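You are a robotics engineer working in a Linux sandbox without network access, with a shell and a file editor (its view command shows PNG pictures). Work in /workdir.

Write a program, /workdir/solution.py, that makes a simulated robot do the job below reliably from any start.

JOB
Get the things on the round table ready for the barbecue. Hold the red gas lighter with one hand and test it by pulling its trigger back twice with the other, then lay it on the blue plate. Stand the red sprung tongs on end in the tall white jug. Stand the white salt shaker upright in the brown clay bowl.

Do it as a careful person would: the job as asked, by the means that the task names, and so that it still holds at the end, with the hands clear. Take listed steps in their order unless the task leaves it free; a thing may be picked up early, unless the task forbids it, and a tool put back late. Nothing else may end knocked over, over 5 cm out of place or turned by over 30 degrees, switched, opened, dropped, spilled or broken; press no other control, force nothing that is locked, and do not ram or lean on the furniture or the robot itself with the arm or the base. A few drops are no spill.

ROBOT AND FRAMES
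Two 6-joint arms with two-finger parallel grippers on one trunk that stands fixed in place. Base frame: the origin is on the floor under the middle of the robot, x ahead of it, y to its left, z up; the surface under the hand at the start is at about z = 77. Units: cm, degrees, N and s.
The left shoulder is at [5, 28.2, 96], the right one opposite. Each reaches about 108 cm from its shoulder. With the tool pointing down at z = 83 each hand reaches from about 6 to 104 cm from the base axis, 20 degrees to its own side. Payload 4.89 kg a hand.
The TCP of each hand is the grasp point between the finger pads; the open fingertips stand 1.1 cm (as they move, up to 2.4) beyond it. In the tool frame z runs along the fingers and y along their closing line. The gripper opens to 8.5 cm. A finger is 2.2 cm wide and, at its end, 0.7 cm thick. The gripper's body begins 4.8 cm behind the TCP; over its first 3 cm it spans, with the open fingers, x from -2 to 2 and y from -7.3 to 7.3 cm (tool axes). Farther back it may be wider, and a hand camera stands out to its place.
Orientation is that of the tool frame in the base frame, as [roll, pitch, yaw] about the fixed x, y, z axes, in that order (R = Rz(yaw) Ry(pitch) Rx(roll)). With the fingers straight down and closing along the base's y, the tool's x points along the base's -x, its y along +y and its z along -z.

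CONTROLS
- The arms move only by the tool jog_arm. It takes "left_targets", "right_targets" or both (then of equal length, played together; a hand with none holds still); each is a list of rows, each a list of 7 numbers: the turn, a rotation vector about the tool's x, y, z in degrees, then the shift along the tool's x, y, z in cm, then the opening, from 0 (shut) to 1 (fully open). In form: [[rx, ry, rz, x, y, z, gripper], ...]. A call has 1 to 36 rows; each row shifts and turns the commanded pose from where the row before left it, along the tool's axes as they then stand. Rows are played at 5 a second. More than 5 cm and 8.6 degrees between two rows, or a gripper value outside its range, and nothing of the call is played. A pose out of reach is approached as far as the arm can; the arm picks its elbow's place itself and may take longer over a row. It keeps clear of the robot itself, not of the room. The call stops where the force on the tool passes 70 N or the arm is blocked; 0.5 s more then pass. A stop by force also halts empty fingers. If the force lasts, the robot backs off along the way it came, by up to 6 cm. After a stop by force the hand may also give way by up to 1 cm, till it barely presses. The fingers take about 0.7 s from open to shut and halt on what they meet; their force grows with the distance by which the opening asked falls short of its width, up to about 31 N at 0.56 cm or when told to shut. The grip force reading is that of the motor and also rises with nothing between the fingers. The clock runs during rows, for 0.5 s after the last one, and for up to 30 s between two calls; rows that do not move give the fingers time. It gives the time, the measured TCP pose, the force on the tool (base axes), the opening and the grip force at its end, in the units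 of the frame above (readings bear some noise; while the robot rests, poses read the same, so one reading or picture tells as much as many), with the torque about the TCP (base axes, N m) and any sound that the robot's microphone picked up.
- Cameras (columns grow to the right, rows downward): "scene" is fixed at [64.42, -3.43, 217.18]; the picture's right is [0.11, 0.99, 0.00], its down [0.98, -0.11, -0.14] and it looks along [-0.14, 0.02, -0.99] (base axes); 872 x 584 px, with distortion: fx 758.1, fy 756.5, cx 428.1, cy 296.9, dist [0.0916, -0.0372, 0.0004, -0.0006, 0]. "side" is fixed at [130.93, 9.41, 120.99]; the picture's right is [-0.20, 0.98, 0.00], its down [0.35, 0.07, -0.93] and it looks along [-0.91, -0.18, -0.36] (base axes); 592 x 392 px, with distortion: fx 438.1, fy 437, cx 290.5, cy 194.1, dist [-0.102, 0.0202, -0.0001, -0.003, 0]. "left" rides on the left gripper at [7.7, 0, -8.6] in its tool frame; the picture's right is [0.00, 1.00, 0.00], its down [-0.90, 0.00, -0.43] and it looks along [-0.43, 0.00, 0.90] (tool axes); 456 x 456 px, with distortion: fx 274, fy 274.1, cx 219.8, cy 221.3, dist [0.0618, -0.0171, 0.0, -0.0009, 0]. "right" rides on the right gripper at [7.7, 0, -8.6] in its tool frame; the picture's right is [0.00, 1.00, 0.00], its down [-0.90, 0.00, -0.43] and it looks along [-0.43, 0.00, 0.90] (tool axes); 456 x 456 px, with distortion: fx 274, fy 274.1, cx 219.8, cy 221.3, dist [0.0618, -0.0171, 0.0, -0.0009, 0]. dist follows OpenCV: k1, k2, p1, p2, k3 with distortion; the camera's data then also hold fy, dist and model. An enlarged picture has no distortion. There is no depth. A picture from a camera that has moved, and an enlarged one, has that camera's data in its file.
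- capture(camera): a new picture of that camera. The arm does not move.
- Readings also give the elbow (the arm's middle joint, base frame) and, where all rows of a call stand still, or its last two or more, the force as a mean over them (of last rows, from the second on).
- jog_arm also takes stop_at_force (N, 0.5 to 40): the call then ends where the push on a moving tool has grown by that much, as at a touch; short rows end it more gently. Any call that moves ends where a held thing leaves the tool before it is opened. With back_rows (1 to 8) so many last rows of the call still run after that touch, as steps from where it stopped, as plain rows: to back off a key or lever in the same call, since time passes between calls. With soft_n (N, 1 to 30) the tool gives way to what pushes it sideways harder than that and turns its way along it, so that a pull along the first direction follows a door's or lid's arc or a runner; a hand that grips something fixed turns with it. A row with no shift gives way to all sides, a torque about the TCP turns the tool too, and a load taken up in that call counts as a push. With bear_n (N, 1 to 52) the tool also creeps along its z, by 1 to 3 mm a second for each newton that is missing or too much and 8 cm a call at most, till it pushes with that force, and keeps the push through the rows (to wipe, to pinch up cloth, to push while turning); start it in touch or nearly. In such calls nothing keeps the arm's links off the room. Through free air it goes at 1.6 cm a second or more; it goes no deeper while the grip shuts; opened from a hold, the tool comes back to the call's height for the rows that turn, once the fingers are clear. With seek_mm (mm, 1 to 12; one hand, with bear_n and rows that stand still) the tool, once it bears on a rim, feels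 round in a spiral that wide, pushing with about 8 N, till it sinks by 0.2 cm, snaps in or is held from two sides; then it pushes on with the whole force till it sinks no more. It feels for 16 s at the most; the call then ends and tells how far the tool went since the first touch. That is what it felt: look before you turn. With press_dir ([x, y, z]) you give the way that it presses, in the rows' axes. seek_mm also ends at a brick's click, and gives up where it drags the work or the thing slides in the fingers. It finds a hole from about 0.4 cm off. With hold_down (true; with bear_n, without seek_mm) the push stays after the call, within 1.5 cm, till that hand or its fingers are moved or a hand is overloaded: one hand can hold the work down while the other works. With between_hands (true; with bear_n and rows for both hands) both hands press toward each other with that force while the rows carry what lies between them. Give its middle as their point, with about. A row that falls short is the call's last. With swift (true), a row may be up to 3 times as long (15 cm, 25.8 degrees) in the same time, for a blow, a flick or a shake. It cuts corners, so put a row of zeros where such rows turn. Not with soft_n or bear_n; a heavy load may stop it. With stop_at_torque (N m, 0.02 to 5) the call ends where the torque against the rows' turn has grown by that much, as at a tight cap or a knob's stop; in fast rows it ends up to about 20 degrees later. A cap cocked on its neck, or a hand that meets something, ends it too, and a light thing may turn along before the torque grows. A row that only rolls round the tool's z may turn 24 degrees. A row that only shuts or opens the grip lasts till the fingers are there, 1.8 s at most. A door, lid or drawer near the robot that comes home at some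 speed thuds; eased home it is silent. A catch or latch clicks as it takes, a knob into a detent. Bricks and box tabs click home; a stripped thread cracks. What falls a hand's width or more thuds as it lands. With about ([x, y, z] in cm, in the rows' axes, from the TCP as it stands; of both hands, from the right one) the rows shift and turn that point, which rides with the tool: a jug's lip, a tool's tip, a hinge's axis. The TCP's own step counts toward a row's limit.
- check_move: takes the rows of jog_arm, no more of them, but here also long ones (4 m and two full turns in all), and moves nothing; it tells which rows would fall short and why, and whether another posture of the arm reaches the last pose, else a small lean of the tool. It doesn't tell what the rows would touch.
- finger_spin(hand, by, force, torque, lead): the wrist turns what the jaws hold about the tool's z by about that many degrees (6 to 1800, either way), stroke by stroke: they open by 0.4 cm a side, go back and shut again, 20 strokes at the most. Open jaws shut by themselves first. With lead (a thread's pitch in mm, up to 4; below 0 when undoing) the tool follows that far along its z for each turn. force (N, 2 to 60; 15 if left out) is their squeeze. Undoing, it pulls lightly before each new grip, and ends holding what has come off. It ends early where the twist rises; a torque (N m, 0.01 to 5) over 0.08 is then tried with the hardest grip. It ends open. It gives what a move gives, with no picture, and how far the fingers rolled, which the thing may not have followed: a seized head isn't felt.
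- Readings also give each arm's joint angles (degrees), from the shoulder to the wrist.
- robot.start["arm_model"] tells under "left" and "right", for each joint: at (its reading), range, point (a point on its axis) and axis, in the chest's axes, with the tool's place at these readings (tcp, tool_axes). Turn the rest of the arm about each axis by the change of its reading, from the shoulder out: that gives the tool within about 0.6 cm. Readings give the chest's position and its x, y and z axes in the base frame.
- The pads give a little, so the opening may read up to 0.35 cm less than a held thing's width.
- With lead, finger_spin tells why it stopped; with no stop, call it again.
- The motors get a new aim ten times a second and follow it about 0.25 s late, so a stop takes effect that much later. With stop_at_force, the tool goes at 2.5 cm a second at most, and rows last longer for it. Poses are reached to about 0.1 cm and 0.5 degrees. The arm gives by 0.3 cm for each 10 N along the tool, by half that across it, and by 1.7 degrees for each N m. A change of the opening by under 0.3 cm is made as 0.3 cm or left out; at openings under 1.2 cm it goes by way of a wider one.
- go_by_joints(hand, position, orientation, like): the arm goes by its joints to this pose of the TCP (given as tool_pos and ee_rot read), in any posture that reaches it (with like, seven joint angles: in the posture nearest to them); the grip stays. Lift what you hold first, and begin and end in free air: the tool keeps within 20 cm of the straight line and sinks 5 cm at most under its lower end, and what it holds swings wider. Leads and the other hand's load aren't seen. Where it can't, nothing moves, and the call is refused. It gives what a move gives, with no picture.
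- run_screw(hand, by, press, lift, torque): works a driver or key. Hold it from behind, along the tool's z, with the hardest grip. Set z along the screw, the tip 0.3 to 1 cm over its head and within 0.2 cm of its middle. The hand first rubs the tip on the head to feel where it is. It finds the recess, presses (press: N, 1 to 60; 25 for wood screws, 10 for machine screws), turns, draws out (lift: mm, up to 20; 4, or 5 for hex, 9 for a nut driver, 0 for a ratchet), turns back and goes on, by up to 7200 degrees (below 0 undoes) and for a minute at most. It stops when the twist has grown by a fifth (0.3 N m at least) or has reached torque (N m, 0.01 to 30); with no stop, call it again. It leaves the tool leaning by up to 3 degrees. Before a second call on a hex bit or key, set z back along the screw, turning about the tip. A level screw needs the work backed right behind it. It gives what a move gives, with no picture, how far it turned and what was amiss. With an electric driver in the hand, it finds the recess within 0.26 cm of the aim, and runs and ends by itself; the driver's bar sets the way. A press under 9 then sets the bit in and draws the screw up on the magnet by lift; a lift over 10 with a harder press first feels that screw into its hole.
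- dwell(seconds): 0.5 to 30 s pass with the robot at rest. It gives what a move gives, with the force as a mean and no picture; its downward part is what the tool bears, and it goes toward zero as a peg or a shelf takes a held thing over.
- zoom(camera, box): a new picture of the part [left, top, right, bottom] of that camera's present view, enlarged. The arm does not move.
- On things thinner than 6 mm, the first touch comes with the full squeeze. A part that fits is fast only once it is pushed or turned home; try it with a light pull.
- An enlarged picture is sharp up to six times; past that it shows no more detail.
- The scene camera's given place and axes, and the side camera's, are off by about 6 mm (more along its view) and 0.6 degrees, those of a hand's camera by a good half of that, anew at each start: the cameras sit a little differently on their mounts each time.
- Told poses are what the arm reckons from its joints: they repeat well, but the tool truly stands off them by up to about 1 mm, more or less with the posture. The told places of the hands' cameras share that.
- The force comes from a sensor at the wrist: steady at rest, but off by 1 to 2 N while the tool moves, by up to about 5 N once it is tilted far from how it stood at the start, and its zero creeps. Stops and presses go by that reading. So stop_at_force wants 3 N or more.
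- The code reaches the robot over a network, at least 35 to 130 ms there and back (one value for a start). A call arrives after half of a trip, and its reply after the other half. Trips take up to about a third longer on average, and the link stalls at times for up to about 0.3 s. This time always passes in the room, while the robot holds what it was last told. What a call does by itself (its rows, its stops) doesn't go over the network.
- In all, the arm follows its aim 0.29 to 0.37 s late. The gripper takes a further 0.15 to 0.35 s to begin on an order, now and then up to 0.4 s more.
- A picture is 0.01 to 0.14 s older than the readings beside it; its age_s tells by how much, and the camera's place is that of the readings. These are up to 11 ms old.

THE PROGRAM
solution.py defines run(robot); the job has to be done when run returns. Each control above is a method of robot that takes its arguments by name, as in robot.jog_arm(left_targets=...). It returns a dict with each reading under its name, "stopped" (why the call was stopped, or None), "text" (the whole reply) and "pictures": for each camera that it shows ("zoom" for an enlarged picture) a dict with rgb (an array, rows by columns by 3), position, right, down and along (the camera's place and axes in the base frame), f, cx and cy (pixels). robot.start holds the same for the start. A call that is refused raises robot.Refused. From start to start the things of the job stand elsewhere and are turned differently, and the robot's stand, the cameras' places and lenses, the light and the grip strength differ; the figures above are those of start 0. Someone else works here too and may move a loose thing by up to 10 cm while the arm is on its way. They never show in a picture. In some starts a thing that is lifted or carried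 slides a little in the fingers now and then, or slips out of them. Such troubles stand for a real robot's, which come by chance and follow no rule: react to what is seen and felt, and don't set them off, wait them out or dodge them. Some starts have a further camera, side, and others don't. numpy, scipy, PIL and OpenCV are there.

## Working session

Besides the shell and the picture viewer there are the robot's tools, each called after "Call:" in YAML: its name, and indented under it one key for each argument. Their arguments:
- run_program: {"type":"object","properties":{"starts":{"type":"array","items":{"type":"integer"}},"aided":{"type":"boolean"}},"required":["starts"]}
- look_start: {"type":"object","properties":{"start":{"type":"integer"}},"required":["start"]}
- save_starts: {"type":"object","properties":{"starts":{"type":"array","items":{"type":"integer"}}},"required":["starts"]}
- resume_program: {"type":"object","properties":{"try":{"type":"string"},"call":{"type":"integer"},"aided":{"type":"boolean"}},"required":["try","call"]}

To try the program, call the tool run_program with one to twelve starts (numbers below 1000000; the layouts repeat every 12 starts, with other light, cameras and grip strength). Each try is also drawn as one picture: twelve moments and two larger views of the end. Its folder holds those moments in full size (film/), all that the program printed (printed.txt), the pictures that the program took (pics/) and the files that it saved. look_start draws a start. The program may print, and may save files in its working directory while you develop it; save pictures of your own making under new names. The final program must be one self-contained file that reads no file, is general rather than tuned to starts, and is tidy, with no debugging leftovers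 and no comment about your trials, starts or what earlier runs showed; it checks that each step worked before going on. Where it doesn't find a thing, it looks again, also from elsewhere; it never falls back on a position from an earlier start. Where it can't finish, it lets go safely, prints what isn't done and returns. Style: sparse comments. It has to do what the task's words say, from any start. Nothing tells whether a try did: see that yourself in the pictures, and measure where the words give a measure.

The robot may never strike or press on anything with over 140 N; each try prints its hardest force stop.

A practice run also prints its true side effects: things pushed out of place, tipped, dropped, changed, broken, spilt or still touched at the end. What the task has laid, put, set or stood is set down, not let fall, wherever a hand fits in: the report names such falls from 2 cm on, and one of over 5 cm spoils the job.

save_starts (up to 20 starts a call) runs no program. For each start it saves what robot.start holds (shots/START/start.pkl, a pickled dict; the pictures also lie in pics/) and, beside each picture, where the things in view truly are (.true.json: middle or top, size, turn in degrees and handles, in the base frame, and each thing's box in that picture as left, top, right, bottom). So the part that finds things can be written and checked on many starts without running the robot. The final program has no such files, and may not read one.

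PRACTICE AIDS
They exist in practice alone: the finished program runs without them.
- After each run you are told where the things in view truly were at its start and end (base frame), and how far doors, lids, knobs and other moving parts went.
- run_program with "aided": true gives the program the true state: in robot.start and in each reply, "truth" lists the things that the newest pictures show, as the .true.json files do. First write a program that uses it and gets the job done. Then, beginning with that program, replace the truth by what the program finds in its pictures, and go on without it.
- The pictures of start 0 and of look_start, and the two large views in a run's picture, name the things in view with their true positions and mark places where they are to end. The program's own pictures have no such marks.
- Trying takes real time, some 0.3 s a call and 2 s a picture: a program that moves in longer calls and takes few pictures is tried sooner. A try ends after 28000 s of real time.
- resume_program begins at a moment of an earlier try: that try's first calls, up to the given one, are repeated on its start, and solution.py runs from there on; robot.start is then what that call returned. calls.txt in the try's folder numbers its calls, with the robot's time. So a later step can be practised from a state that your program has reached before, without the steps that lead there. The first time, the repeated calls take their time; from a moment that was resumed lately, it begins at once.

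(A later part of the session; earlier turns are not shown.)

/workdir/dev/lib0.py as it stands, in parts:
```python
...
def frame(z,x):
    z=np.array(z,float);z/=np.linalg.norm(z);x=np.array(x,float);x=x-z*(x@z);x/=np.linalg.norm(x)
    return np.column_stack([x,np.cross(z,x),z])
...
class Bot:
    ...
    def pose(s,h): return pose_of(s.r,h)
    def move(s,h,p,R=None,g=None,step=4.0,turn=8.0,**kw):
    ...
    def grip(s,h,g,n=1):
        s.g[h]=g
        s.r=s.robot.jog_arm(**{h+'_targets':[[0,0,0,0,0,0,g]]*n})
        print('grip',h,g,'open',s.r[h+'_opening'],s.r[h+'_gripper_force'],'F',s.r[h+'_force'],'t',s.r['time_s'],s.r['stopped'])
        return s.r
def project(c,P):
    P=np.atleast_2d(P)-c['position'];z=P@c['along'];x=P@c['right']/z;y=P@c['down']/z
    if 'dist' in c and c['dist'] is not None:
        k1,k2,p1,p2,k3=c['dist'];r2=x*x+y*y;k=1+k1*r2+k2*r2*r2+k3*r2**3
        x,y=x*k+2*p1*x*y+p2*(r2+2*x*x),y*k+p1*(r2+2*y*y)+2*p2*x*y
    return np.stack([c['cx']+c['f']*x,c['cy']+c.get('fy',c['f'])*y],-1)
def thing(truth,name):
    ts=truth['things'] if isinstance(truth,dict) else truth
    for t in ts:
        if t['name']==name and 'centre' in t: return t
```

```bash
cd /workdir; ls runs/003_start0 runs/003_start0/pics; cat runs/003_start0/calls.txt; head -c 3000 runs/003_start0/printed.txt | tail -c 1800; cat > dev/mo.py <<'E'
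import sys,cv2,numpy as np
out=sys.argv[1];cols=int(sys.argv[2]);W=int(sys.argv[3]);fs=sys.argv[4:]
ims=[]
for f in fs:
    i=cv2.imread(f);k=W/i.shape[1];i=cv2.resize(i,None,fx=k,fy=k,interpolation=cv2.INTER_AREA if k<1 else cv2.INTER_CUBIC)
    cv2.putText(i,f.split('/')[-1][:-4],(4,16),0,.5,(0,255,255),1);ims.append(i)
h=max(i.shape[0] for i in ims);rows=(len(ims)+cols-1)//cols
M=np.zeros((rows*h,cols*W,3),np.uint8)
for k,i in enumerate(ims): M[(k//cols)*h:(k//cols)*h+i.shape[0],(k%cols)*W:(k%cols)*W+i.shape[1]]=i[:,:W]
cv2.imwrite(out,M)
E
python3 dev/mo.py dev/a.png 3 600 $(ls runs/003_start0/pics/*.png | head -12 | tail -8)
```

```text
runs/003_start0:
calls.txt
film
film.png
pics
printed.txt
solution.py

runs/003_start0/pics:
000_left.json
000_left.png
000_right.json
000_right.png
000_scene.json
000_scene.png
000_side.json
000_side.png
001_zoom.json
001_zoom.png
002_zoom.json
002_zoom.png
003_zoom.json
003_zoom.png
004_zoom.json
004_zoom.png
005_zoom.json
005_zoom.png
006_zoom.json
006_zoom.png
007_zoom.json
007_zoom.png
008_zoom.json
008_zoom.png
010_right.json
010_right.png
013_right.json
013_right.png
014_zoom.json
014_zoom.png
015_scene.json
015_scene.png
016_side.json
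016_side.png
022_right.json
022_right.png
023_zoom.json
023_zoom.png
024_side.json
024_side.png
026_left.json
026_left.png
027_zoom.json
027_zoom.png
1 0.1 s zoom
2 0.2 s zoom
3 0.3 s zoom
4 0.3 s zoom
5 0.4 s zoom
6 0.5 s zoom
7 0.5 s zoom
8 0.6 s zoom
9 3.9 s jog_arm
10 4.0 s capture
11 7.5 s jog_arm
12 7.6 s capture
13 7.6 s zoom
14 7.7 s capture
15 7.8 s capture
16 9.5 s jog_arm
17 13.0 s jog_arm
18 18.3 s jog_arm
19 18.4 s capture
20 18.4 s zoom
21 18.5 s capture
22 20.2 s jog_arm
23 20.3 s capture
24 20.3 s zoom
583, 872, 3) {'position': array([ 64.42,  -3.43, 217.18]), 'right': array([0.1132, 0.9936, 0.    ]), 'down': array([ 0.9839, -0.112 , -0.1392]), 'along': array([-0.1383,  0.0158, -0.9903]), 'f': 3484.2, 'cx': 560.1, 'cy': 546.1, 'age_s': 0.024}
scene tongs (583, 872, 3) {'position': array([ 64.42,  -3.43, 217.18]), 'right': array([0.1132, 0.9936, 0.    ]), 'down': array([ 0.9839, -0.112 , -0.1392]), 'along': array([-0.1383,  0.0158, -0.9903]), 'f': 2585.9, 'cx': 227.3, 'cy': 442.9, 'age_s': 0.047}
scene salt shaker (583, 872, 3) {'position': array([ 64.42,  -3.43, 217.18]), 'right': array([0.1132, 0.9936, 0.    ]), 'down': array([ 0.9839, -0.112 , -0.1392]), 'along': array([-0.1383,  0.0158, -0.9903]), 'f': 5841.8, 'cx': 815.4, 'cy': -1343.8, 'age_s': 0.017}
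scene jug (583, 872, 3) {'position': array([ 64.42,  -3.43, 217.18]), 'right': array([0.1132, 0.9936, 0.    ]), 'down': array([ 0.9839, -0.112 , -0.1392]), 'along': array([-0.1383,  0.0158, -0.9903]), 'f': 3074.0, 'cx': -306.5, 'cy': 255.0, 'age_s': 0.031}
side gas lighter (393, 592, 3) {'position': array([130.93,   9.41, 120.99]), 'right': array([-0.1973,  0.9803,  0.    ]), 'down': array([ 0.3533,  0.0711, -0.9328]), 'along': array([-0.9145, -0.184 , -0.3603]), 'f': 1740.8, 'cx': 215.6, 'cy': 120.2, 'age_s': 0.025}
side tongs (393, 592, 3) {'position': array([130.93,   9.41, 120.99]), 'right': array([-0.1973,  0.9803,  0.    ]), 'down': array([ 0.3533,  0.0711, -0.9328]), 'along': array([-0.9145, -0.184 , -0.3603]), 'f': 1219.2, 'cx': 48.9, 'cy': 110.8, 'age_s': 0.029}
side salt shaker (393, 592, 3) {'position': array([130.93,   9.41, 120.99]), 'right': array([-0.1973,  0.9803,  0.    ]), 'down': array([ 0.3533,  0.0711, -0.9328]), 'along': array([-0.9145, -0.184 , -0.3603]), 'f': 1809.3, 'cx': 678.1, 'cy': -328.0
```

View /workdir/dev/a.png

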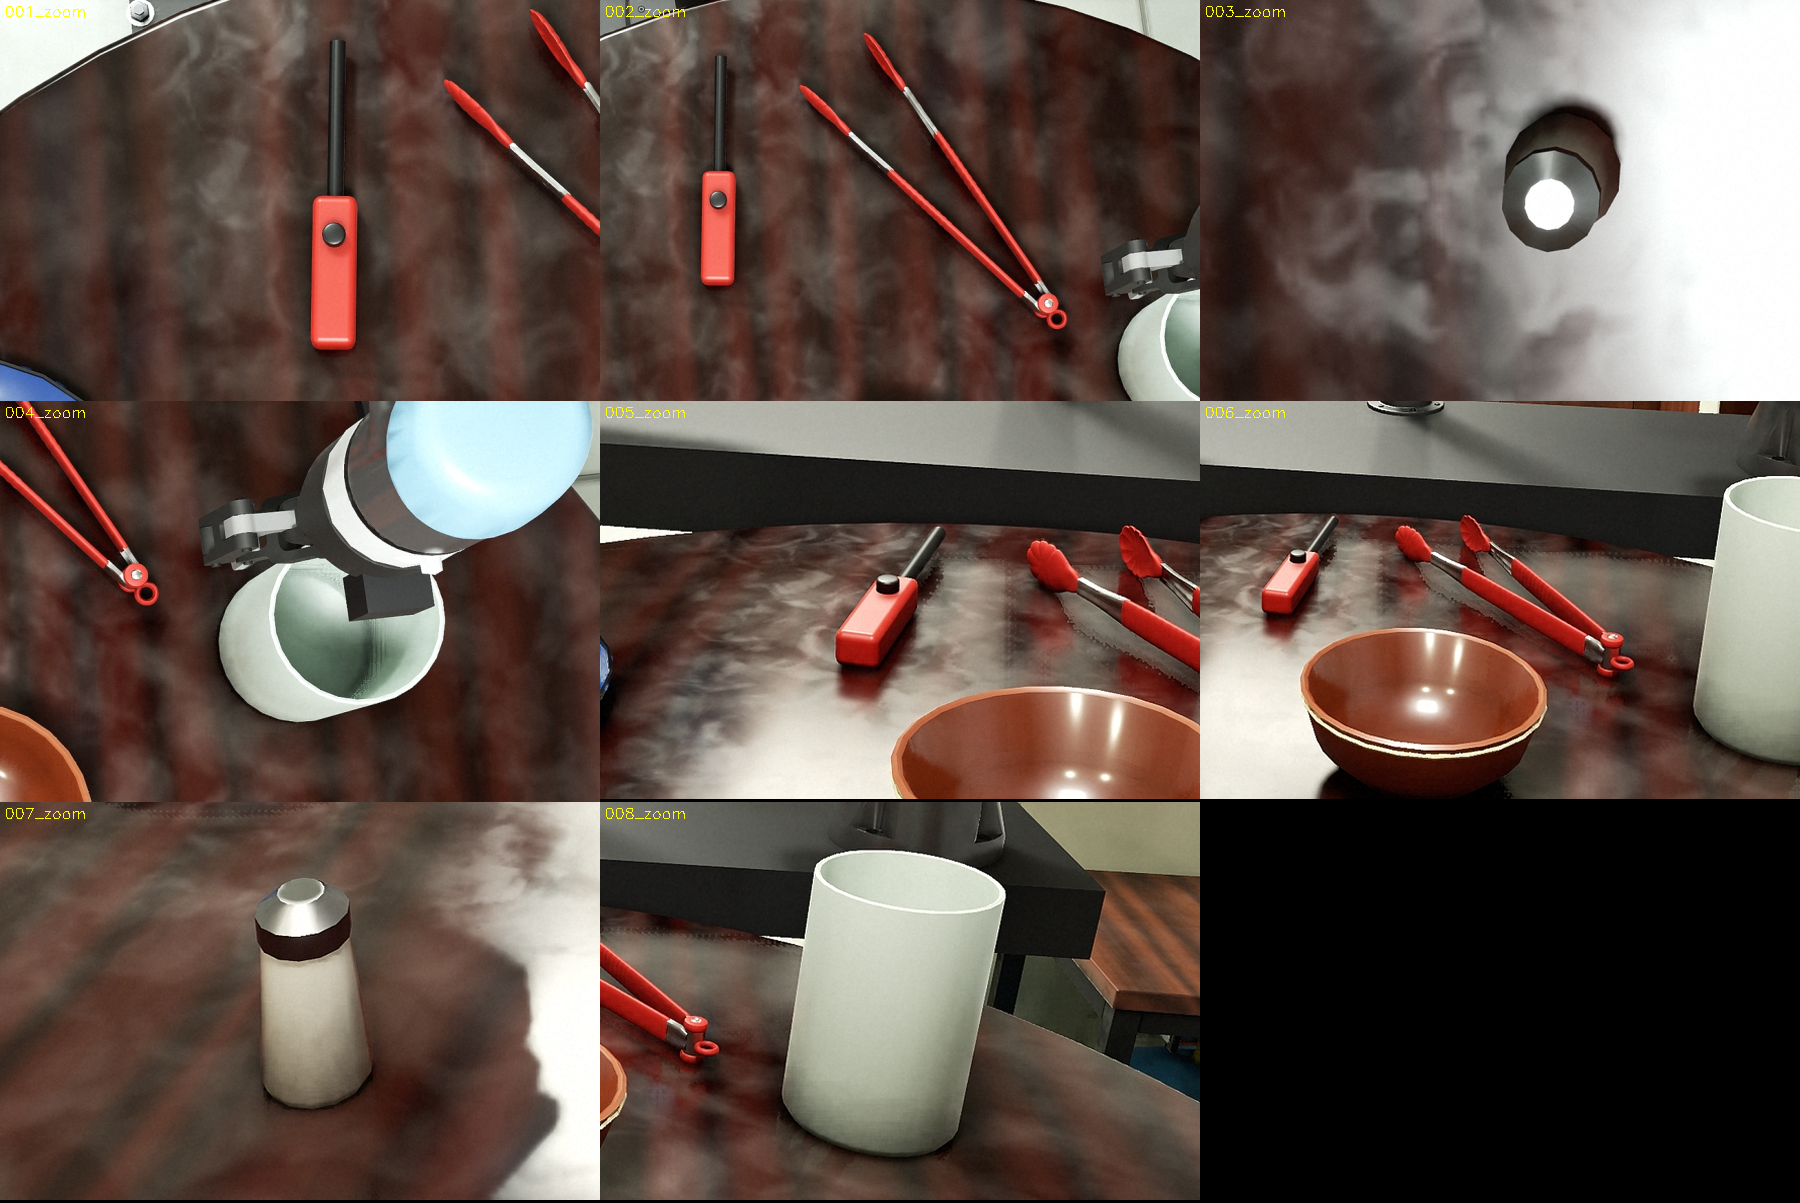

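```bash
cd /workdir; python3 dev/mo.py dev/b.png 4 456 $(ls runs/003_start0/pics/*.png | tail -10)
```

```text
(no output)
```

View /workdir/dev/b.png

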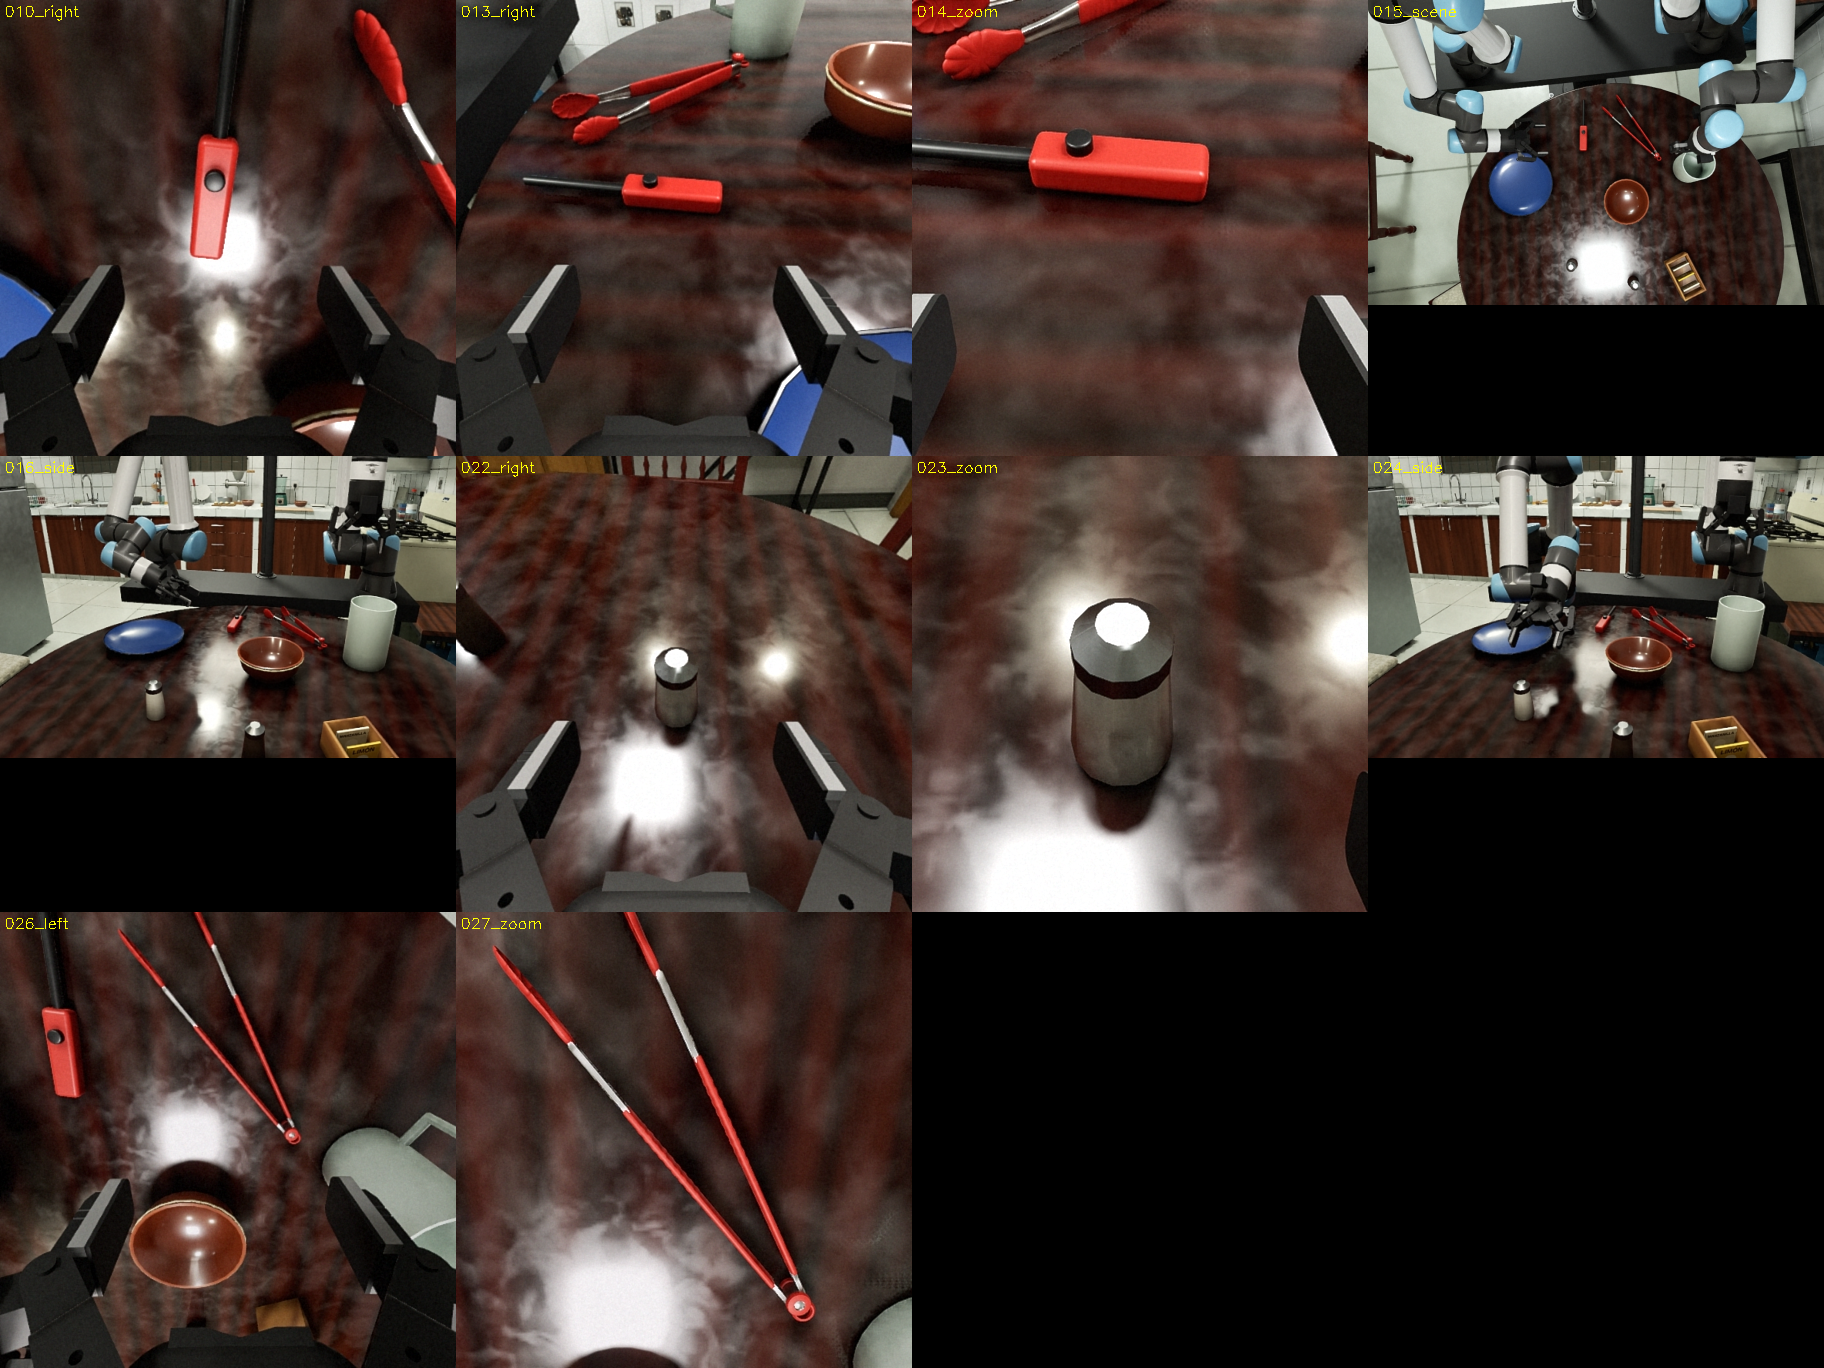

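```bash
cd /workdir; cat >> dev/lib0.py <<'E'
DOWN=frame([0,0,-1],[-1,0,0])
def ik(h,p,R):
    s=1 if h=='right' else -1
    M=np.array([1,s,1.]);z=R[:,2]*M;x=R[:,0]*M
    w=p*M-24.2*z-[6,-42,96]
    j0=np.arctan2(w[1],w[0])-np.arcsin(13.4/np.hypot(w[0],w[1]))
    e=np.array([np.cos(j0),np.sin(j0),0]);n=np.array([-np.sin(j0),np.cos(j0),0])
    j5=np.arccos(z@n);d=np.cross(z,n);d/=np.linalg.norm(d)
    w1=w-10*d;a,b=w1@e,w1[2]
    j3=np.arccos((a*a+b*b-42.5**2-39.2**2)/(2*42.5*39.2))
    j1=np.arctan2(a,b)-np.arctan2(39.2*np.sin(j3),42.5+39.2*np.cos(j3))
    j4=j1+j3+np.arctan2(d[2],d@e)
    j6=np.arctan2(np.cross(-d,x)@z,-d@x)
    return np.degrees([j0,j1,0,j3,j4,j5,j6]).round(1)
E
cat > solution.py <<'E'
import sys; sys.path.insert(0,'/workdir/dev')
from lib0 import *
def run(robot):
    b=Bot(robot); s=robot.start
    T=s['truth']
    for h in ('left','right'): print(ik(h,*b.pose(h)),s[h+'_joint angles'])
    # fingertip reach against opening
    P=np.array([45,-14,81.])
    b.move('right',P+[0,0,10],DOWN)
    for g in (0,0.3,0.5,0.7,1.0):
        b.move('right',P,DOWN,g=g); b.grip('right',g,3)
        r=b.move('right',P-[0,0,4],DOWN,step=0.15,stop_at_force=3)
        print('   touch',g,r['right_opening'],r['right_tool_pos'],r['right_force'],r['stopped'])
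        r=b.grip('right',g,3);print(r['right_tool_pos'])
    b.move('right',P+[0,0,5],DOWN,g=0)
    K=np.array(thing(T,'lighter trigger')['centre'])
    b.move('right',K+[0,0,6],DOWN)
    b.move('right',K+[0,0,3.1],DOWN)
    for i in range(14):
        r=robot.jog_arm(right_targets=[[0,0,0,0,0,.1,0],[0,0,0,0,0,0,0],[0,0,0,0,0,0,0],[0,0,0,0,0,0,0]]);b.r=r
        print(r['right_tool_pos'],r['right_force'],[l for l in r['text'].split('\n') if 'sound' in l.lower() or 'heard' in l.lower()],[k for k in r if not k.startswith(('left','right'))], thing(r['truth'],'lighter trigger') if r.get('truth') else None)
        if r['right_force'][2]>25:break
    print(r['text'])
    robot.capture(camera='side')
    r=b.move('right',K+[0,0,6],DOWN)
    print(r['text'])
E
```

```text
(no output)
```

Call:
run_program:
  starts: [0]
  aided: true

```text
start 0: the program ran to its end; ended at 69 s after 40 calls; force stops 0; side effects: none; picture: runs/004_start0/film.png
truly, at the start (base frame, cm): gas lighter middle [34.1, -5.0, 78.1], turned 173.0 degrees; lighter trigger middle [36.8, -5.4, 79.6], slid to -0.0 (shut 0.0, open 0.4); enamel plate middle [52.6, -29.0, 78.1], turned -167.0 degrees; tongs middle [38.1, 11.2, 78.5], turned -146.0 degrees; jug top [53.3, 29.8, 77.4], turned 159.0 degrees; salt shaker middle [81.8, -14.0, 80.8], turned -100.0 degrees; clay bowl middle [62.8, 6.6, 80.1], turned 69.0 degrees; jug middle [51.3, 30.6, 85.0], turned 159.0 degrees; tea sachet middle [85.7, 21.8, 80.1], turned 110.0 degrees
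truly, at the end (base frame, cm): gas lighter middle [34.1, -5.0, 78.1], turned 173.0 degrees; lighter trigger middle [36.8, -5.4, 79.6], slid to -0.0 (shut 0.0, open 0.4); enamel plate middle [52.6, -29.0, 78.1], turned -167.0 degrees; tongs middle [38.1, 11.2, 78.5], turned -146.0 degrees; jug top [53.3, 29.8, 77.4], turned 159.0 degrees; salt shaker middle [81.8, -14.0, 80.8], turned -100.0 degrees; clay bowl middle [62.8, 6.6, 80.1], turned 69.0 degrees; jug middle [51.3, 30.6, 85.0], turned 159.0 degrees; tea sachet middle [85.7, 21.8, 80.1], turned 110.0 degrees
truly, parts that move: lighter trigger slides from 0 (shut) to 4 (open) mm: -0 at the start, -0 to 4 on the way, -0 at the end
6.85, -5.38, 81.89] [-1.6, -0.3, 11.6] [] ['stopped', 'text', 'time_s', 'chest position', 'chest axes', 'truth', 'pictures'] {'name': 'lighter trigger', 'centre': [36.8, -5.3, 79.2], 'moves': 'slides', 'axis': [0.0, 0.0, -1.0], 'now': 0.4, 'shut_open': [0.0, 0.4]}
[36.87, -5.37, 81.89] [-2.1, -0.5, 14.2] [] ['stopped', 'text', 'time_s', 'chest position', 'chest axes', 'truth', 'pictures'] {'name': 'lighter trigger', 'centre': [36.8, -5.3, 79.1], 'moves': 'slides', 'axis': [0.0, 0.0, -1.0], 'now': 0.4, 'shut_open': [0.0, 0.4]}
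[36.89, -5.35, 81.88] [-2.9, -1.0, 17.1] [] ['stopped', 'text', 'time_s', 'chest position', 'chest axes', 'truth', 'pictures'] {'name': 'lighter trigger', 'centre': [36.9, -5.3, 79.1], 'moves': 'slides', 'axis': [0.0, 0.0, -1.0], 'now': 0.4, 'shut_open': [0.0, 0.4]}
time_s: 67.6
left_tool_pos: [49.97, 25.36, 105.34]
left_ee_rot: [-180.0, 0.0, -180.0]
left_force: [-0.1, 0.0, -0.1]
left_mean force: [-0.1, -0.01, 0.0]
left_torque: [0.0, -0.04, 0.03]
left_opening: 8.51
left_gripper_force: 0.1
left_joint angles: [4.2, -4.2, 0.0, 107.2, 103.1, 90.0, 4.2]
left_elbow: [2.8, 41.49, 138.39]
right_tool_pos: [36.89, -5.35, 81.88]
right_ee_rot: [179.6, 0.1, -180.0]
right_force: [-2.9, -1.0, 17.1]
right_mean force: [-2.89, -1.17, 16.87]
right_torque: [-0.17, -0.03, -0.03]
right_opening: 0.0
right_gripper_force: 20.7
right_joint angles: [33.4, 15.9, 0.0, 125.9, 142.1, 89.7, 33.5]
right_elbow: [15.31, -35.0, 136.9]
right joints allow a turn about the tool's z of: [140.0, -200.0]
chest position: [-0.01, -0.0, 96.01]
chest axes: [[1.0, 0.0, 0.0003], [0.0, 1.0, 0.0], [-0.0003, 0.0, 1.0]]
move right [36.8 -5.4 85.6] err [-0.03 -0.03 -0.56] 0.1 F [-0.5, 0.8, -0.5] open 0.0 23.8 t 68.5 q [33.7, 11.9, 0.0, 124.4, 136.4, 90.0, 33.7]
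time_s: 68.5
left_tool_pos: [49.99, 25.37, 105.33]
left_ee_rot: [-180.0, 0.0, -180.0]
left_force: [0.2, -0.3, 0.2]
left_torque: [0.05, 0.02, 0.03]
left_opening: 8.51
left_gripper_force: 0.1
left_joint angles: [4.1, -4.2, 0.0, 107.2, 103.1, 90.0, 4.2]
left_elbow: [2.89, 41.49, 138.39]
right_tool_pos: [36.77, -5.43, 85.04]
right_ee_rot: [180.0, 0.1, 180.0]
right_force: [-0.5, 0.8, -0.5]
right_torque: [-0.14, -0.05, -0.03]
right_opening: 0.0
right_gripper_force: 23.8
right_joint angles: [33.7, 11.9, 0.0, 124.4, 136.4, 90.0, 33.7]
right_elbow: [12.9, -36.5, 137.6]
right joints allow a turn about the tool's z of: [140.0, -200.0]
chest position: [-0.0, -0.0, 96.01]
chest axes: [[1.0, 0.0, 0.0001], [0.0, 1.0, 0.0], [-0.0001, 0.0, 1.0]]
```

```bash
cd /workdir; cut -c1-260 $(ls -d runs/* | tail -1)/printed.txt | head -70
```

```text
[  4.2  -4.2   0.  107.2 103.1  90.    4.2] [4.2, -4.2, 0.0, 107.2, 103.1, 90.0, 4.2]
[ -9.6  19.4   0.   82.1 101.6  90.1  -9.6] [-9.6, 19.4, 0.0, 82.2, 101.6, 90.1, -9.6]
move right [ 45. -14.  91.] err [ 0.01  0.03 -0.01] 0.22 F [-0.1, 0.4, 0.3] open 8.51 0.1 t 2.8 q [19.6, 6.0, 0.0, 120.0, 126.1, 90.2, 19.6]
move right [ 45. -14.  81.] err [-0.06  0.03  0.05] 0.14 F [-0.3, 0.7, 0.2] open 0.0 23.2 t 4.7 q [19.5, 17.2, 0.0, 125.9, 143.0, 89.9, 19.5]
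grip right 0 open 0.0 23.5 F [-0.5, 0.6, 0.2] t 6.0 None
STOP stopped in row 14 (right hand): the force on the tool changed by as much as was asked; the commanded pose now lies on the row's line, as far along as the tool got
move right [ 45. -14.  77.] err [-0.06  0.05  2.4 ] 0.14 F [-0.1, 0.7, 0.7] open 0.0 23.4 t 9.4 q [19.5, 19.4, 0.0, 126.5, 145.9, 89.9, 19.5]
   touch 0 0.0 [44.94, -13.95, 79.4] [-0.1, 0.7, 0.7] stopped in row 14 (right hand): the force on the tool changed by as much as was asked; the commanded pose now lies on the row's line, as far along as the tool got
grip right 0 open 0.0 23.0 F [-0.4, 0.5, 0.1] t 10.7 None
[44.95, -13.95, 79.4]
move right [ 45. -14.  81.] err [-0.01 -0.05  0.01] 0.14 F [-0.5, 0.6, -0.6] open 2.59 0.0 t 12.2 q [19.3, 17.2, 0.0, 125.9, 143.1, 89.9, 19.3]
grip right 0.3 open 2.59 0.1 F [-0.2, 0.5, -0.4] t 13.5 None
STOP stopped in row 13 (right hand): the force on the tool changed by as much as was asked; the commanded pose now lies on the row's line, as far along as the tool got
move right [ 45. -14.  77.] err [ 0.03 -0.07  2.4 ] 0.1 F [-0.1, 0.4, 0.9] open 2.59 0.5 t 16.7 q [19.3, 19.5, 0.0, 126.5, 145.9, 89.9, 19.3]
   touch 0.3 2.59 [45.03, -14.07, 79.4] [-0.1, 0.4, 0.9] stopped in row 13 (right hand): the force on the tool changed by as much as was asked; the commanded pose now lies on the row's line, as far along as the tool got
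grip right 0.3 open 2.59 0.1 F [-0.2, 0.4, 0.7] t 18.0 None
[45.03, -14.07, 79.41]
move right [ 45. -14.  81.] err [-0.06  0.02 -0.01] 0.14 F [-0.1, 0.6, -0.6] open 4.28 0.0 t 19.6 q [19.5, 17.2, 0.0, 125.9, 143.1, 89.9, 19.5]
grip right 0.5 open 4.28 0.1 F [-0.1, 0.6, -0.4] t 20.9 None
STOP stopped in row 14 (right hand): the force on the tool changed by as much as was asked; the commanded pose now lies on the row's line, as far along as the tool got
move right [ 45. -14.  77.] err [-0.03  0.    2.21] 0.1 F [-0.3, -0.5, 0.8] open 4.28 0.0 t 24.2 q [19.5, 19.7, 0.0, 126.5, 146.2, 89.9, 19.5]
   touch 0.5 4.28 [44.97, -14.0, 79.21] [-0.3, -0.5, 0.8] stopped in row 14 (right hand): the force on the tool changed by as much as was asked; the commanded pose now lies on the row's line, as far along as the tool got
grip right 0.5 open 4.28 0.1 F [0.0, -0.2, 0.6] t 25.5 None
[44.97, -14.0, 79.21]
move right [ 45. -14.  81.] err [0.02 0.01 0.01] 0.4 F [-0.5, -0.3, -0.5] open 5.99 0.1 t 27.1 q [19.6, 17.2, 0.0, 126.1, 143.7, 90.1, 19.6]
grip right 0.7 open 5.99 0.0 F [-0.3, 0.1, -0.4] t 28.4 None
STOP stopped in row 16 (right hand): the force on the tool changed by as much as was asked; the commanded pose now lies on the row's line, as far along as the tool got
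move right [ 45. -14.  77.] err [0.02 0.06 1.89] 0.4 F [0.2, 0.6, 0.0] open 5.99 0.0 t 32.2 q [19.6, 20.2, 0.0, 126.8, 147.3, 90.1, 19.6]
   touch 0.7 5.99 [45.02, -13.94, 78.89] [0.2, 0.6, 0.0] stopped in row 16 (right hand): the force on the tool changed by as much as was asked; the commanded pose now lies on the row's line, as far along as the tool got
grip right 0.7 open 5.99 0.0 F [-0.5, 0.4, 0.2] t 33.5 None
[45.02, -13.94, 78.89]
move right [ 45. -14.  81.] err [-0.05 -0.06  0.08] 0.14 F [-0.3, 0.3, -0.4] open 8.51 0.0 t 35.1 q [19.4, 17.1, 0.0, 126.0, 143.0, 89.9, 19.4]
grip right 1.0 open 8.51 0.1 F [-0.3, 0.6, -0.8] t 36.4 None
STOP stopped in row 22 (right hand): the force on the tool changed by as much as was asked; the commanded pose now lies on the row's line, as far along as the tool got
move right [ 45. -14.  77.] err [ 0.   -0.05  1.09] 0.1 F [-0.3, 0.7, 0.5] open 8.51 0.4 t 41.3 q [19.4, 21.3, 0.0, 126.9, 148.0, 90.0, 19.4]
   touch 1.0 8.51 [45.0, -14.05, 78.09] [-0.3, 0.7, 0.5] stopped in row 22 (right hand): the force on the tool changed by as much as was asked; the commanded pose now lies on the row's line, as far along as the tool got
grip right 1.0 open 8.51 0.0 F [-0.4, 0.3, 0.2] t 42.6 None
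[45.0, -14.05, 78.09]
move right [ 45. -14.  86.] err [-0.03  0.01 -0.04] 0.14 F [0.0, 0.1, -0.2] open 0.0 23.5 t 44.3 q [19.5, 11.1, 0.0, 123.4, 134.4, 90.0, 19.5]
move right [36.8 -5.4 85.6] err [0.   0.   0.07] 0.2 F [-0.3, 0.8, 0.0] open 0.0 23.4 t 45.6 q [33.7, 11.3, 0.0, 123.8, 135.0, 90.2, 33.7]
move right [36.8 -5.4 82.7] err [ 0.02 -0.01 -0.03] 0.41 F [-0.3, 0.0, 0.1] open 0.0 23.2 t 46.5 q [33.4, 14.8, 0.0, 125.7, 140.6, 89.6, 33.4]
[36.82, -5.41, 82.57] [-0.5, 0.7, 0.4] [] ['stopped', 'text', 'time_s', 'chest position', 'chest axes', 'truth', 'pictures'] {'name': 'lighter trigger', 'centre': [36.8, -5.4, 79.6], 'moves': 'slides', 'axis': [0.0, 0.0, -1.0], 'now': -0.0, 'shut_open': [0.0, 
[36.82, -5.43, 82.46] [-0.2, 0.6, 0.0] [] ['stopped', 'text', 'time_s', 'chest position', 'chest axes', 'truth', 'pictures'] {'name': 'lighter trigger', 'centre': [36.8, -5.4, 79.6], 'moves': 'slides', 'axis': [0.0, 0.0, -1.0], 'now': -0.0, 'shut_open': [0.0, 
[36.81, -5.41, 82.36] [-0.7, 0.6, 0.2] [] ['stopped', 'text', 'time_s', 'chest position', 'chest axes', 'truth', 'pictures'] {'name': 'lighter trigger', 'centre': [36.8, -5.4, 79.6], 'moves': 'slides', 'axis': [0.0, 0.0, -1.0], 'now': -0.0, 'shut_open': [0.0, 
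[36.82, -5.39, 82.28] [-0.6, 0.8, 0.5] [] ['stopped', 'text', 'time_s', 'chest position', 'chest axes', 'truth', 'pictures'] {'name': 'lighter trigger', 'centre': [36.8, -5.4, 79.5], 'moves': 'slides', 'axis': [0.0, 0.0, -1.0], 'now': 0.05, 'shut_open': [0.0, 
[36.83, -5.4, 82.22] [-0.5, 0.6, 1.0] [] ['stopped', 'text', 'time_s', 'chest position', 'chest axes', 'truth', 'pictures'] {'name': 'lighter trigger', 'centre': [36.8, -5.4, 79.4], 'moves': 'slides', 'axis': [0.0, 0.0, -1.0], 'now': 0.11, 'shut_open': [0.0, 0
[36.83, -5.4, 82.17] [-0.4, 0.8, 1.2] [] ['stopped', 'text', 'time_s', 'chest position', 'chest axes', 'truth', 'pictures'] {'name': 'lighter trigger', 'centre': [36.8, -5.4, 79.4], 'moves': 'slides', 'axis': [0.0, 0.0, -1.0], 'now': 0.17, 'shut_open': [0.0, 0
[36.85, -5.41, 82.02] [-0.5, 0.8, 2.4] ['heard: click'] ['stopped', 'text', 'time_s', 'chest position', 'chest axes', 'heard', 'truth', 'pictures'] {'name': 'lighter trigger', 'centre': [36.8, -5.4, 79.3], 'moves': 'slides', 'axis': [0.0, 0.0, -1.0], 'now': 0.
[36.84, -5.41, 81.94] [-0.5, 1.0, 2.7] [] ['stopped', 'text', 'time_s', 'chest position', 'chest axes', 'truth', 'pictures'] {'name': 'lighter trigger', 'centre': [36.8, -5.4, 79.2], 'moves': 'slides', 'axis': [0.0, 0.0, -1.0], 'now': 0.37, 'shut_open': [0.0, 
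[36.84, -5.41, 81.9] [-1.1, 0.4, 5.8] [] ['stopped', 'text', 'time_s', 'chest position', 'chest axes', 'truth', 'pictures'] {'name': 'lighter trigger', 'centre': [36.8, -5.4, 79.2], 'moves': 'slides', 'axis': [0.0, 0.0, -1.0], 'now': 0.4, 'shut_open': [0.0, 0.
[36.84, -5.4, 81.9] [-0.9, 0.3, 6.3] [] ['stopped', 'text', 'time_s', 'chest position', 'chest axes', 'truth', 'pictures'] {'name': 'lighter trigger', 'centre': [36.8, -5.4, 79.2], 'moves': 'slides', 'axis': [0.0, 0.0, -1.0], 'now': 0.4, 'shut_open': [0.0, 0.4
[36.85, -5.39, 81.89] [-1.6, 0.0, 8.9] [] ['stopped', 'text', 'time_s', 'chest position', 'chest axes', 'truth', 'pictures'] {'name': 'lighter trigger', 'centre': [36.8, -5.3, 79.2], 'moves': 'slides', 'axis': [0.0, 0.0, -1.0], 'now': 0.4, 'shut_open': [0.0, 0
[36.85, -5.38, 81.89] [-1.6, -0.3, 11.6] [] ['stopped', 'text', 'time_s', 'chest position', 'chest axes', 'truth', 'pictures'] {'name': 'lighter trigger', 'centre': [36.8, -5.3, 79.2], 'moves': 'slides', 'axis': [0.0, 0.0, -1.0], 'now': 0.4, 'shut_open': [0.0,
[36.87, -5.37, 81.89] [-2.1, -0.5, 14.2] [] ['stopped', 'text', 'time_s', 'chest position', 'chest axes', 'truth', 'pictures'] {'name': 'lighter trigger', 'centre': [36.8, -5.3, 79.1], 'moves': 'slides', 'axis': [0.0, 0.0, -1.0], 'now': 0.4, 'shut_open': [0.0,
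[36.89, -5.35, 81.88] [-2.9, -1.0, 17.1] [] ['stopped', 'text', 'time_s', 'chest position', 'chest axes', 'truth', 'pictures'] {'name': 'lighter trigger', 'centre': [36.9, -5.3, 79.1], 'moves': 'slides', 'axis': [0.0, 0.0, -1.0], 'now': 0.4, 'shut_open': [0.0,
time_s: 67.6
left_tool_pos: [49.97, 25.36, 105.34]
left_ee_rot: [-180.0, 0.0, -180.0]
left_force: [-0.1, 0.0, -0.1]
left_mean force: [-0.1, -0.01, 0.0]
left_torque: [0.0, -0.04, 0.03]
left_opening: 8.51
left_gripper_force: 0.1
left_joint angles: [4.2, -4.2, 0.0, 107.2, 103.1, 90.0, 4.2]
left_elbow: [2.8, 41.49, 138.39]
right_tool_pos: [36.89, -5.35, 81.88]
right_ee_rot: [179.6, 0.1, -180.0]
right_force: [-2.9, -1.0, 17.1]
right_mean force: [-2.89, -1.17, 16.87]
right_torque: [-0.17, -0.03, -0.03]
```

```bash
cd /workdir; cat > solution.py <<'E'
import sys; sys.path.insert(0,'/workdir/dev')
from lib0 import *
def rot(ax,deg): return Rot.from_rotvec(np.radians(deg)*np.array(ax,float)/np.linalg.norm(ax)).as_matrix()
def run(robot):
    b=Bot(robot); s=robot.start
    T=s['truth']
    def zoom(cam,P,rad):
        c=s['pictures'][cam];uv=project(c,P)[0];k=rad*c['f']/np.linalg.norm(P-c['position'])
        return robot.zoom(camera=cam,box=[int(max(0,uv[0]-k)),int(max(0,uv[1]-k)),int(uv[0]+k),int(uv[1]+k)])
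    P=np.array([70,-5,92.])
    b.move('right',P,frame([0,0,-1],[0,-1,0])); zoom('side',P+[0,0,11],16)
    b.move('right',P,frame([0,0,-1],[-1,0,0])); zoom('side',P+[0,0,11],16)
    b.grip('right',0.4); zoom('side',P+[0,0,5],10)
    b.grip('right',0); zoom('side',P+[0,0,5],10)
    b.move('right',[60,-20,105],frame([0,0,-1],[-1,0,0]),g=1)
    # lighter
    L=thing(T,'gas lighter');a=np.radians(L['yaw']);u=np.array([np.cos(a),np.sin(a),0]);up=np.array([0,0,1.])
    C=np.array(L['centre'])-4.75*u
    t=np.radians(25);z=-up*np.cos(t)+u*np.sin(t)
    R=frame(z,-u)
    tip=C-0.6*u;tip[2]=77.3+1.1*np.sin(t)
    p=tip-2.4*z
    b.move('right',p+[0,0,15],frame([0,0,-1],[0,-1,0]),g=.55)
    b.move('right',p+[0,0,6],R,g=.55)
    robot.capture(camera='right')
    b.move('right',p,R)
    b.grip('right',0)
    robot.capture(camera='right')
    r=b.move('right',p+[0,0,15],R)
    K=R.T@(np.array(thing(T,'lighter trigger')['centre'])+[0,0,.33]-p); print('K',K)
    Q=rot(up,-83)
    R2=rot([1,0,0],10)@Q@R; n=rot([1,0,0],10)@up; u2=rot([1,0,0],10)@Q@u
    p2=np.array([48,-8,93.])
    r=b.move('right',p2,R2)
    p2,R2=b.pose('right');Kw=p2+R2@K
    Rl=frame(-n,u2)
    r=b.move('left',Kw+n*6+u2*12,Rl,g=0)
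    r=robot.capture(camera='left'); print(thing(r['truth'],'lighter trigger'),Kw)
    r=b.move('left',Kw+n*3.4,Rl,g=0)
    r=robot.capture(camera='left')
    r=robot.capture(camera='right')
    zoom('side',Kw+[0,0,8],18)
    for i in range(2):
        rows=[[0,0,0,0,0,.15,0]]*14+[[0,0,0,0,0,-1.3,0]]
        r=b.r=robot.jog_arm(left_targets=rows,stop_at_force=4.5,back_rows=1)
        print(r['stopped'],r.get('heard'),r['left_tool_pos'],r['right_force'],thing(r['truth'],'gas lighter'))
    b.move('left',Kw+n*10+u2*20,Rl,g=0)
    b.move('left',[50,25,110],DOWN,g=1)
    Pl=np.array(thing(T,'enamel plate')['centre'])
    R3=Q@R;p3=Pl+Q@(p-np.array(L['centre']));p3[2]=p[2]+.7
    b.move('right',p3+[0,0,3],R3)
    r=b.move('right',p3-[0,0,1],R3,step=.2,stop_at_force=4);print(thing(r['truth'],'gas lighter'))
    zoom('side',Pl,15)
    b.grip('right',.55)
    b.move('right',p3+[0,0,20],R3)
    zoom('side',Pl,15)
    # tongs
    G=thing(T,'tongs');a=np.radians(G['yaw']);u=np.array([np.cos(a),np.sin(a),0]);print(G)
    H=np.array(G['centre'])-12*u
    zoom('scene',np.array(G['centre']),15)
    a+=np.radians(7);u=np.array([np.cos(a),np.sin(a),0])
    H=np.array([47.6,18.9,78.5])
    t=np.radians(25);z=-up*np.cos(t)+u*np.sin(t);R=frame(z,u)
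    tip=H+7*u;tip[2]=77.3+1.1*np.sin(t);p=tip-2.4*z
    b.move('left',p+[0,0,22],R,g=.7)
    robot.capture(camera='left')
E
```

```text
(no output)
```

Call:
run_program:
  starts: [0]
  aided: true

```text
start 0: the program ran to its end; ended at 53 s after 36 calls; force stops 0; side effects: none; picture: runs/005_start0/film.png
truly, at the start (base frame, cm): gas lighter middle [34.1, -5.0, 78.1], turned 173.0 degrees; lighter trigger middle [36.8, -5.4, 79.6], slid to -0.0 (shut 0.0, open 0.4); enamel plate middle [52.6, -29.0, 78.1], turned -167.0 degrees; tongs middle [38.1, 11.2, 78.5], turned -146.0 degrees; jug top [53.3, 29.8, 77.4], turned 159.0 degrees; salt shaker middle [81.8, -14.0, 80.8], turned -100.0 degrees; clay bowl middle [62.8, 6.6, 80.1], turned 69.0 degrees; jug middle [51.3, 30.6, 85.0], turned 159.0 degrees; tea sachet middle [85.7, 21.8, 80.1], turned 110.0 degrees
truly, at the end (base frame, cm): gas lighter middle [52.6, -29.0, 79.2], turned 90.0 degrees; lighter trigger middle [52.5, -31.7, 80.8], slid to -0.0 (shut 0.0, open 0.4); enamel plate middle [52.6, -29.0, 78.1], turned -167.0 degrees; tongs middle [38.1, 11.2, 78.5], turned -146.0 degrees; jug top [53.3, 29.8, 77.4], turned 159.0 degrees; salt shaker middle [81.8, -14.0, 80.8], turned -100.0 degrees; clay bowl middle [62.8, 6.6, 80.1], turned 69.0 degrees; jug middle [51.3, 30.6, 85.0], turned 159.0 degrees
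truly, parts that move: lighter trigger slides from 0 (shut) to 4 (open) mm: -0 at the start, -0 to -0 on the way, -0 at the end
 1.2, -1.0] open 2.59 30.9 t 22.5 q [24.4, 14.0, 0.0, 101.2, 93.3, 77.2, -151.0]
K [-3.29079419  0.06797123  1.54557703]
move right [48. -8. 93.] err [ 0.08 -0.04  0.05] 0.35 F [-0.8, 0.9, 0.4] open 2.59 30.7 t 25.4 q [8.8, 7.7, 0.0, 124.6, 138.5, 55.4, -79.6]
move left [ 48.     6.32 101.67] err [ 0.03 -0.02 -0.05] 0.23 F [0.1, 0.8, 0.2] open 0.0 25.0 t 28.5 q [30.2, 12.1, 0.0, 94.5, 101.4, 98.7, -59.6]
{'name': 'lighter trigger', 'centre': [48.0, -4.4, 93.3], 'moves': 'slides', 'axis': [0.0, 0.17, -0.99], 'now': -0.0, 'shut_open': [0.0, 0.4]} [47.99512197 -4.45923559 93.67743669]
move left [48.   -5.05 97.03] err [0.07 0.25 0.31] 2.32 F [0.6, 16.7, 7.3] open 0.0 24.9 t 30.3 q [38.2, 23.5, 0.0, 85.7, 104.6, 96.2, -51.4]
None None [48.04, -5.08, 98.4] [-1.1, 1.1, 0.3] {'name': 'gas lighter', 'centre': [48.1, -1.8, 92.4], 'size': [18.5, 2.6, 2.2], 'yaw': 90.0, 'tilt': 13, 'foot_top_z': [89.3, 95.6]}
None None [48.08, -5.0, 98.25] [-0.6, 1.5, -0.4] {'name': 'gas lighter', 'centre': [48.1, -1.8, 92.4], 'size': [18.5, 2.6, 2.2], 'yaw': 90.0, 'tilt': 13, 'foot_top_z': [89.2, 95.6]}
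move left [ 48.   13.5 107. ] err [-0.01  0.05  0.  ] 0.22 F [-0.1, 0.7, 0.2] open 0.0 25.0 t 38.8 q [23.2, 3.9, 0.0, 96.2, 96.1, 99.0, -66.4]
move left [ 50  25 110] err [ 0.07 -0.08 -0.01] 0.1 F [-0.3, -0.4, 0.0] open 8.51 0.1 t 41.9 q [4.7, -5.0, 0.0, 101.1, 96.1, 89.9, 4.7]
move right [ 52.6  -35.36  83.64] err [-0.01 -0.06  0.04] 0.29 F [-0.9, 1.3, 0.1] open 2.59 30.6 t 44.2 q [-21.0, 13.4, 0.0, 126.6, 130.3, 67.0, -113.0]
STOP stopped in row 13 (right hand): the force on the tool changed by as much as was asked; the commanded pose now lies on the row's line, as far along as the tool got
move right [ 52.6  -35.36  79.64] err [ 0.02 -0.01  1.83] 0.27 F [-1.2, 1.5, 1.5] open 2.59 30.8 t 47.4 q [-21.0, 16.2, 0.0, 127.8, 134.7, 66.9, -113.0]
{'name': 'gas lighter', 'centre': [52.6, -29.0, 79.6], 'size': [18.5, 2.6, 2.2], 'yaw': 90.0, 'tilt': 0, 'foot_top_z': [78.4, 80.8]}
grip right 0.55 open 4.68 0.1 F [-0.8, 1.1, 1.2] t 48.8 None
move right [ 52.6  -35.36 100.64] err [-0.01  0.    0.08] 0.35 F [-0.7, 1.1, 0.7] open 4.68 0.1 t 50.5 q [-21.1, -2.4, 0.0, 113.6, 102.0, 66.8, -112.7]
{'name': 'tongs', 'centre': [38.1, 11.2, 78.5], 'size': [26.9, 4.5, 3.0], 'yaw': -146.0, 'tilt': 0, 'foot_top_z': [77.0, 80.0], 'handles': [[40.0, 14.1, 78.5]]}
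move left [ 43.08  14.97 101.94] err [ 0.04 -0.01  0.04] 0.37 F [0.1, -0.7, -0.6] open 5.99 0.1 t 52.5 q [8.7, 0.5, 0.0, 106.8, 90.7, 71.5, 47.1]
```

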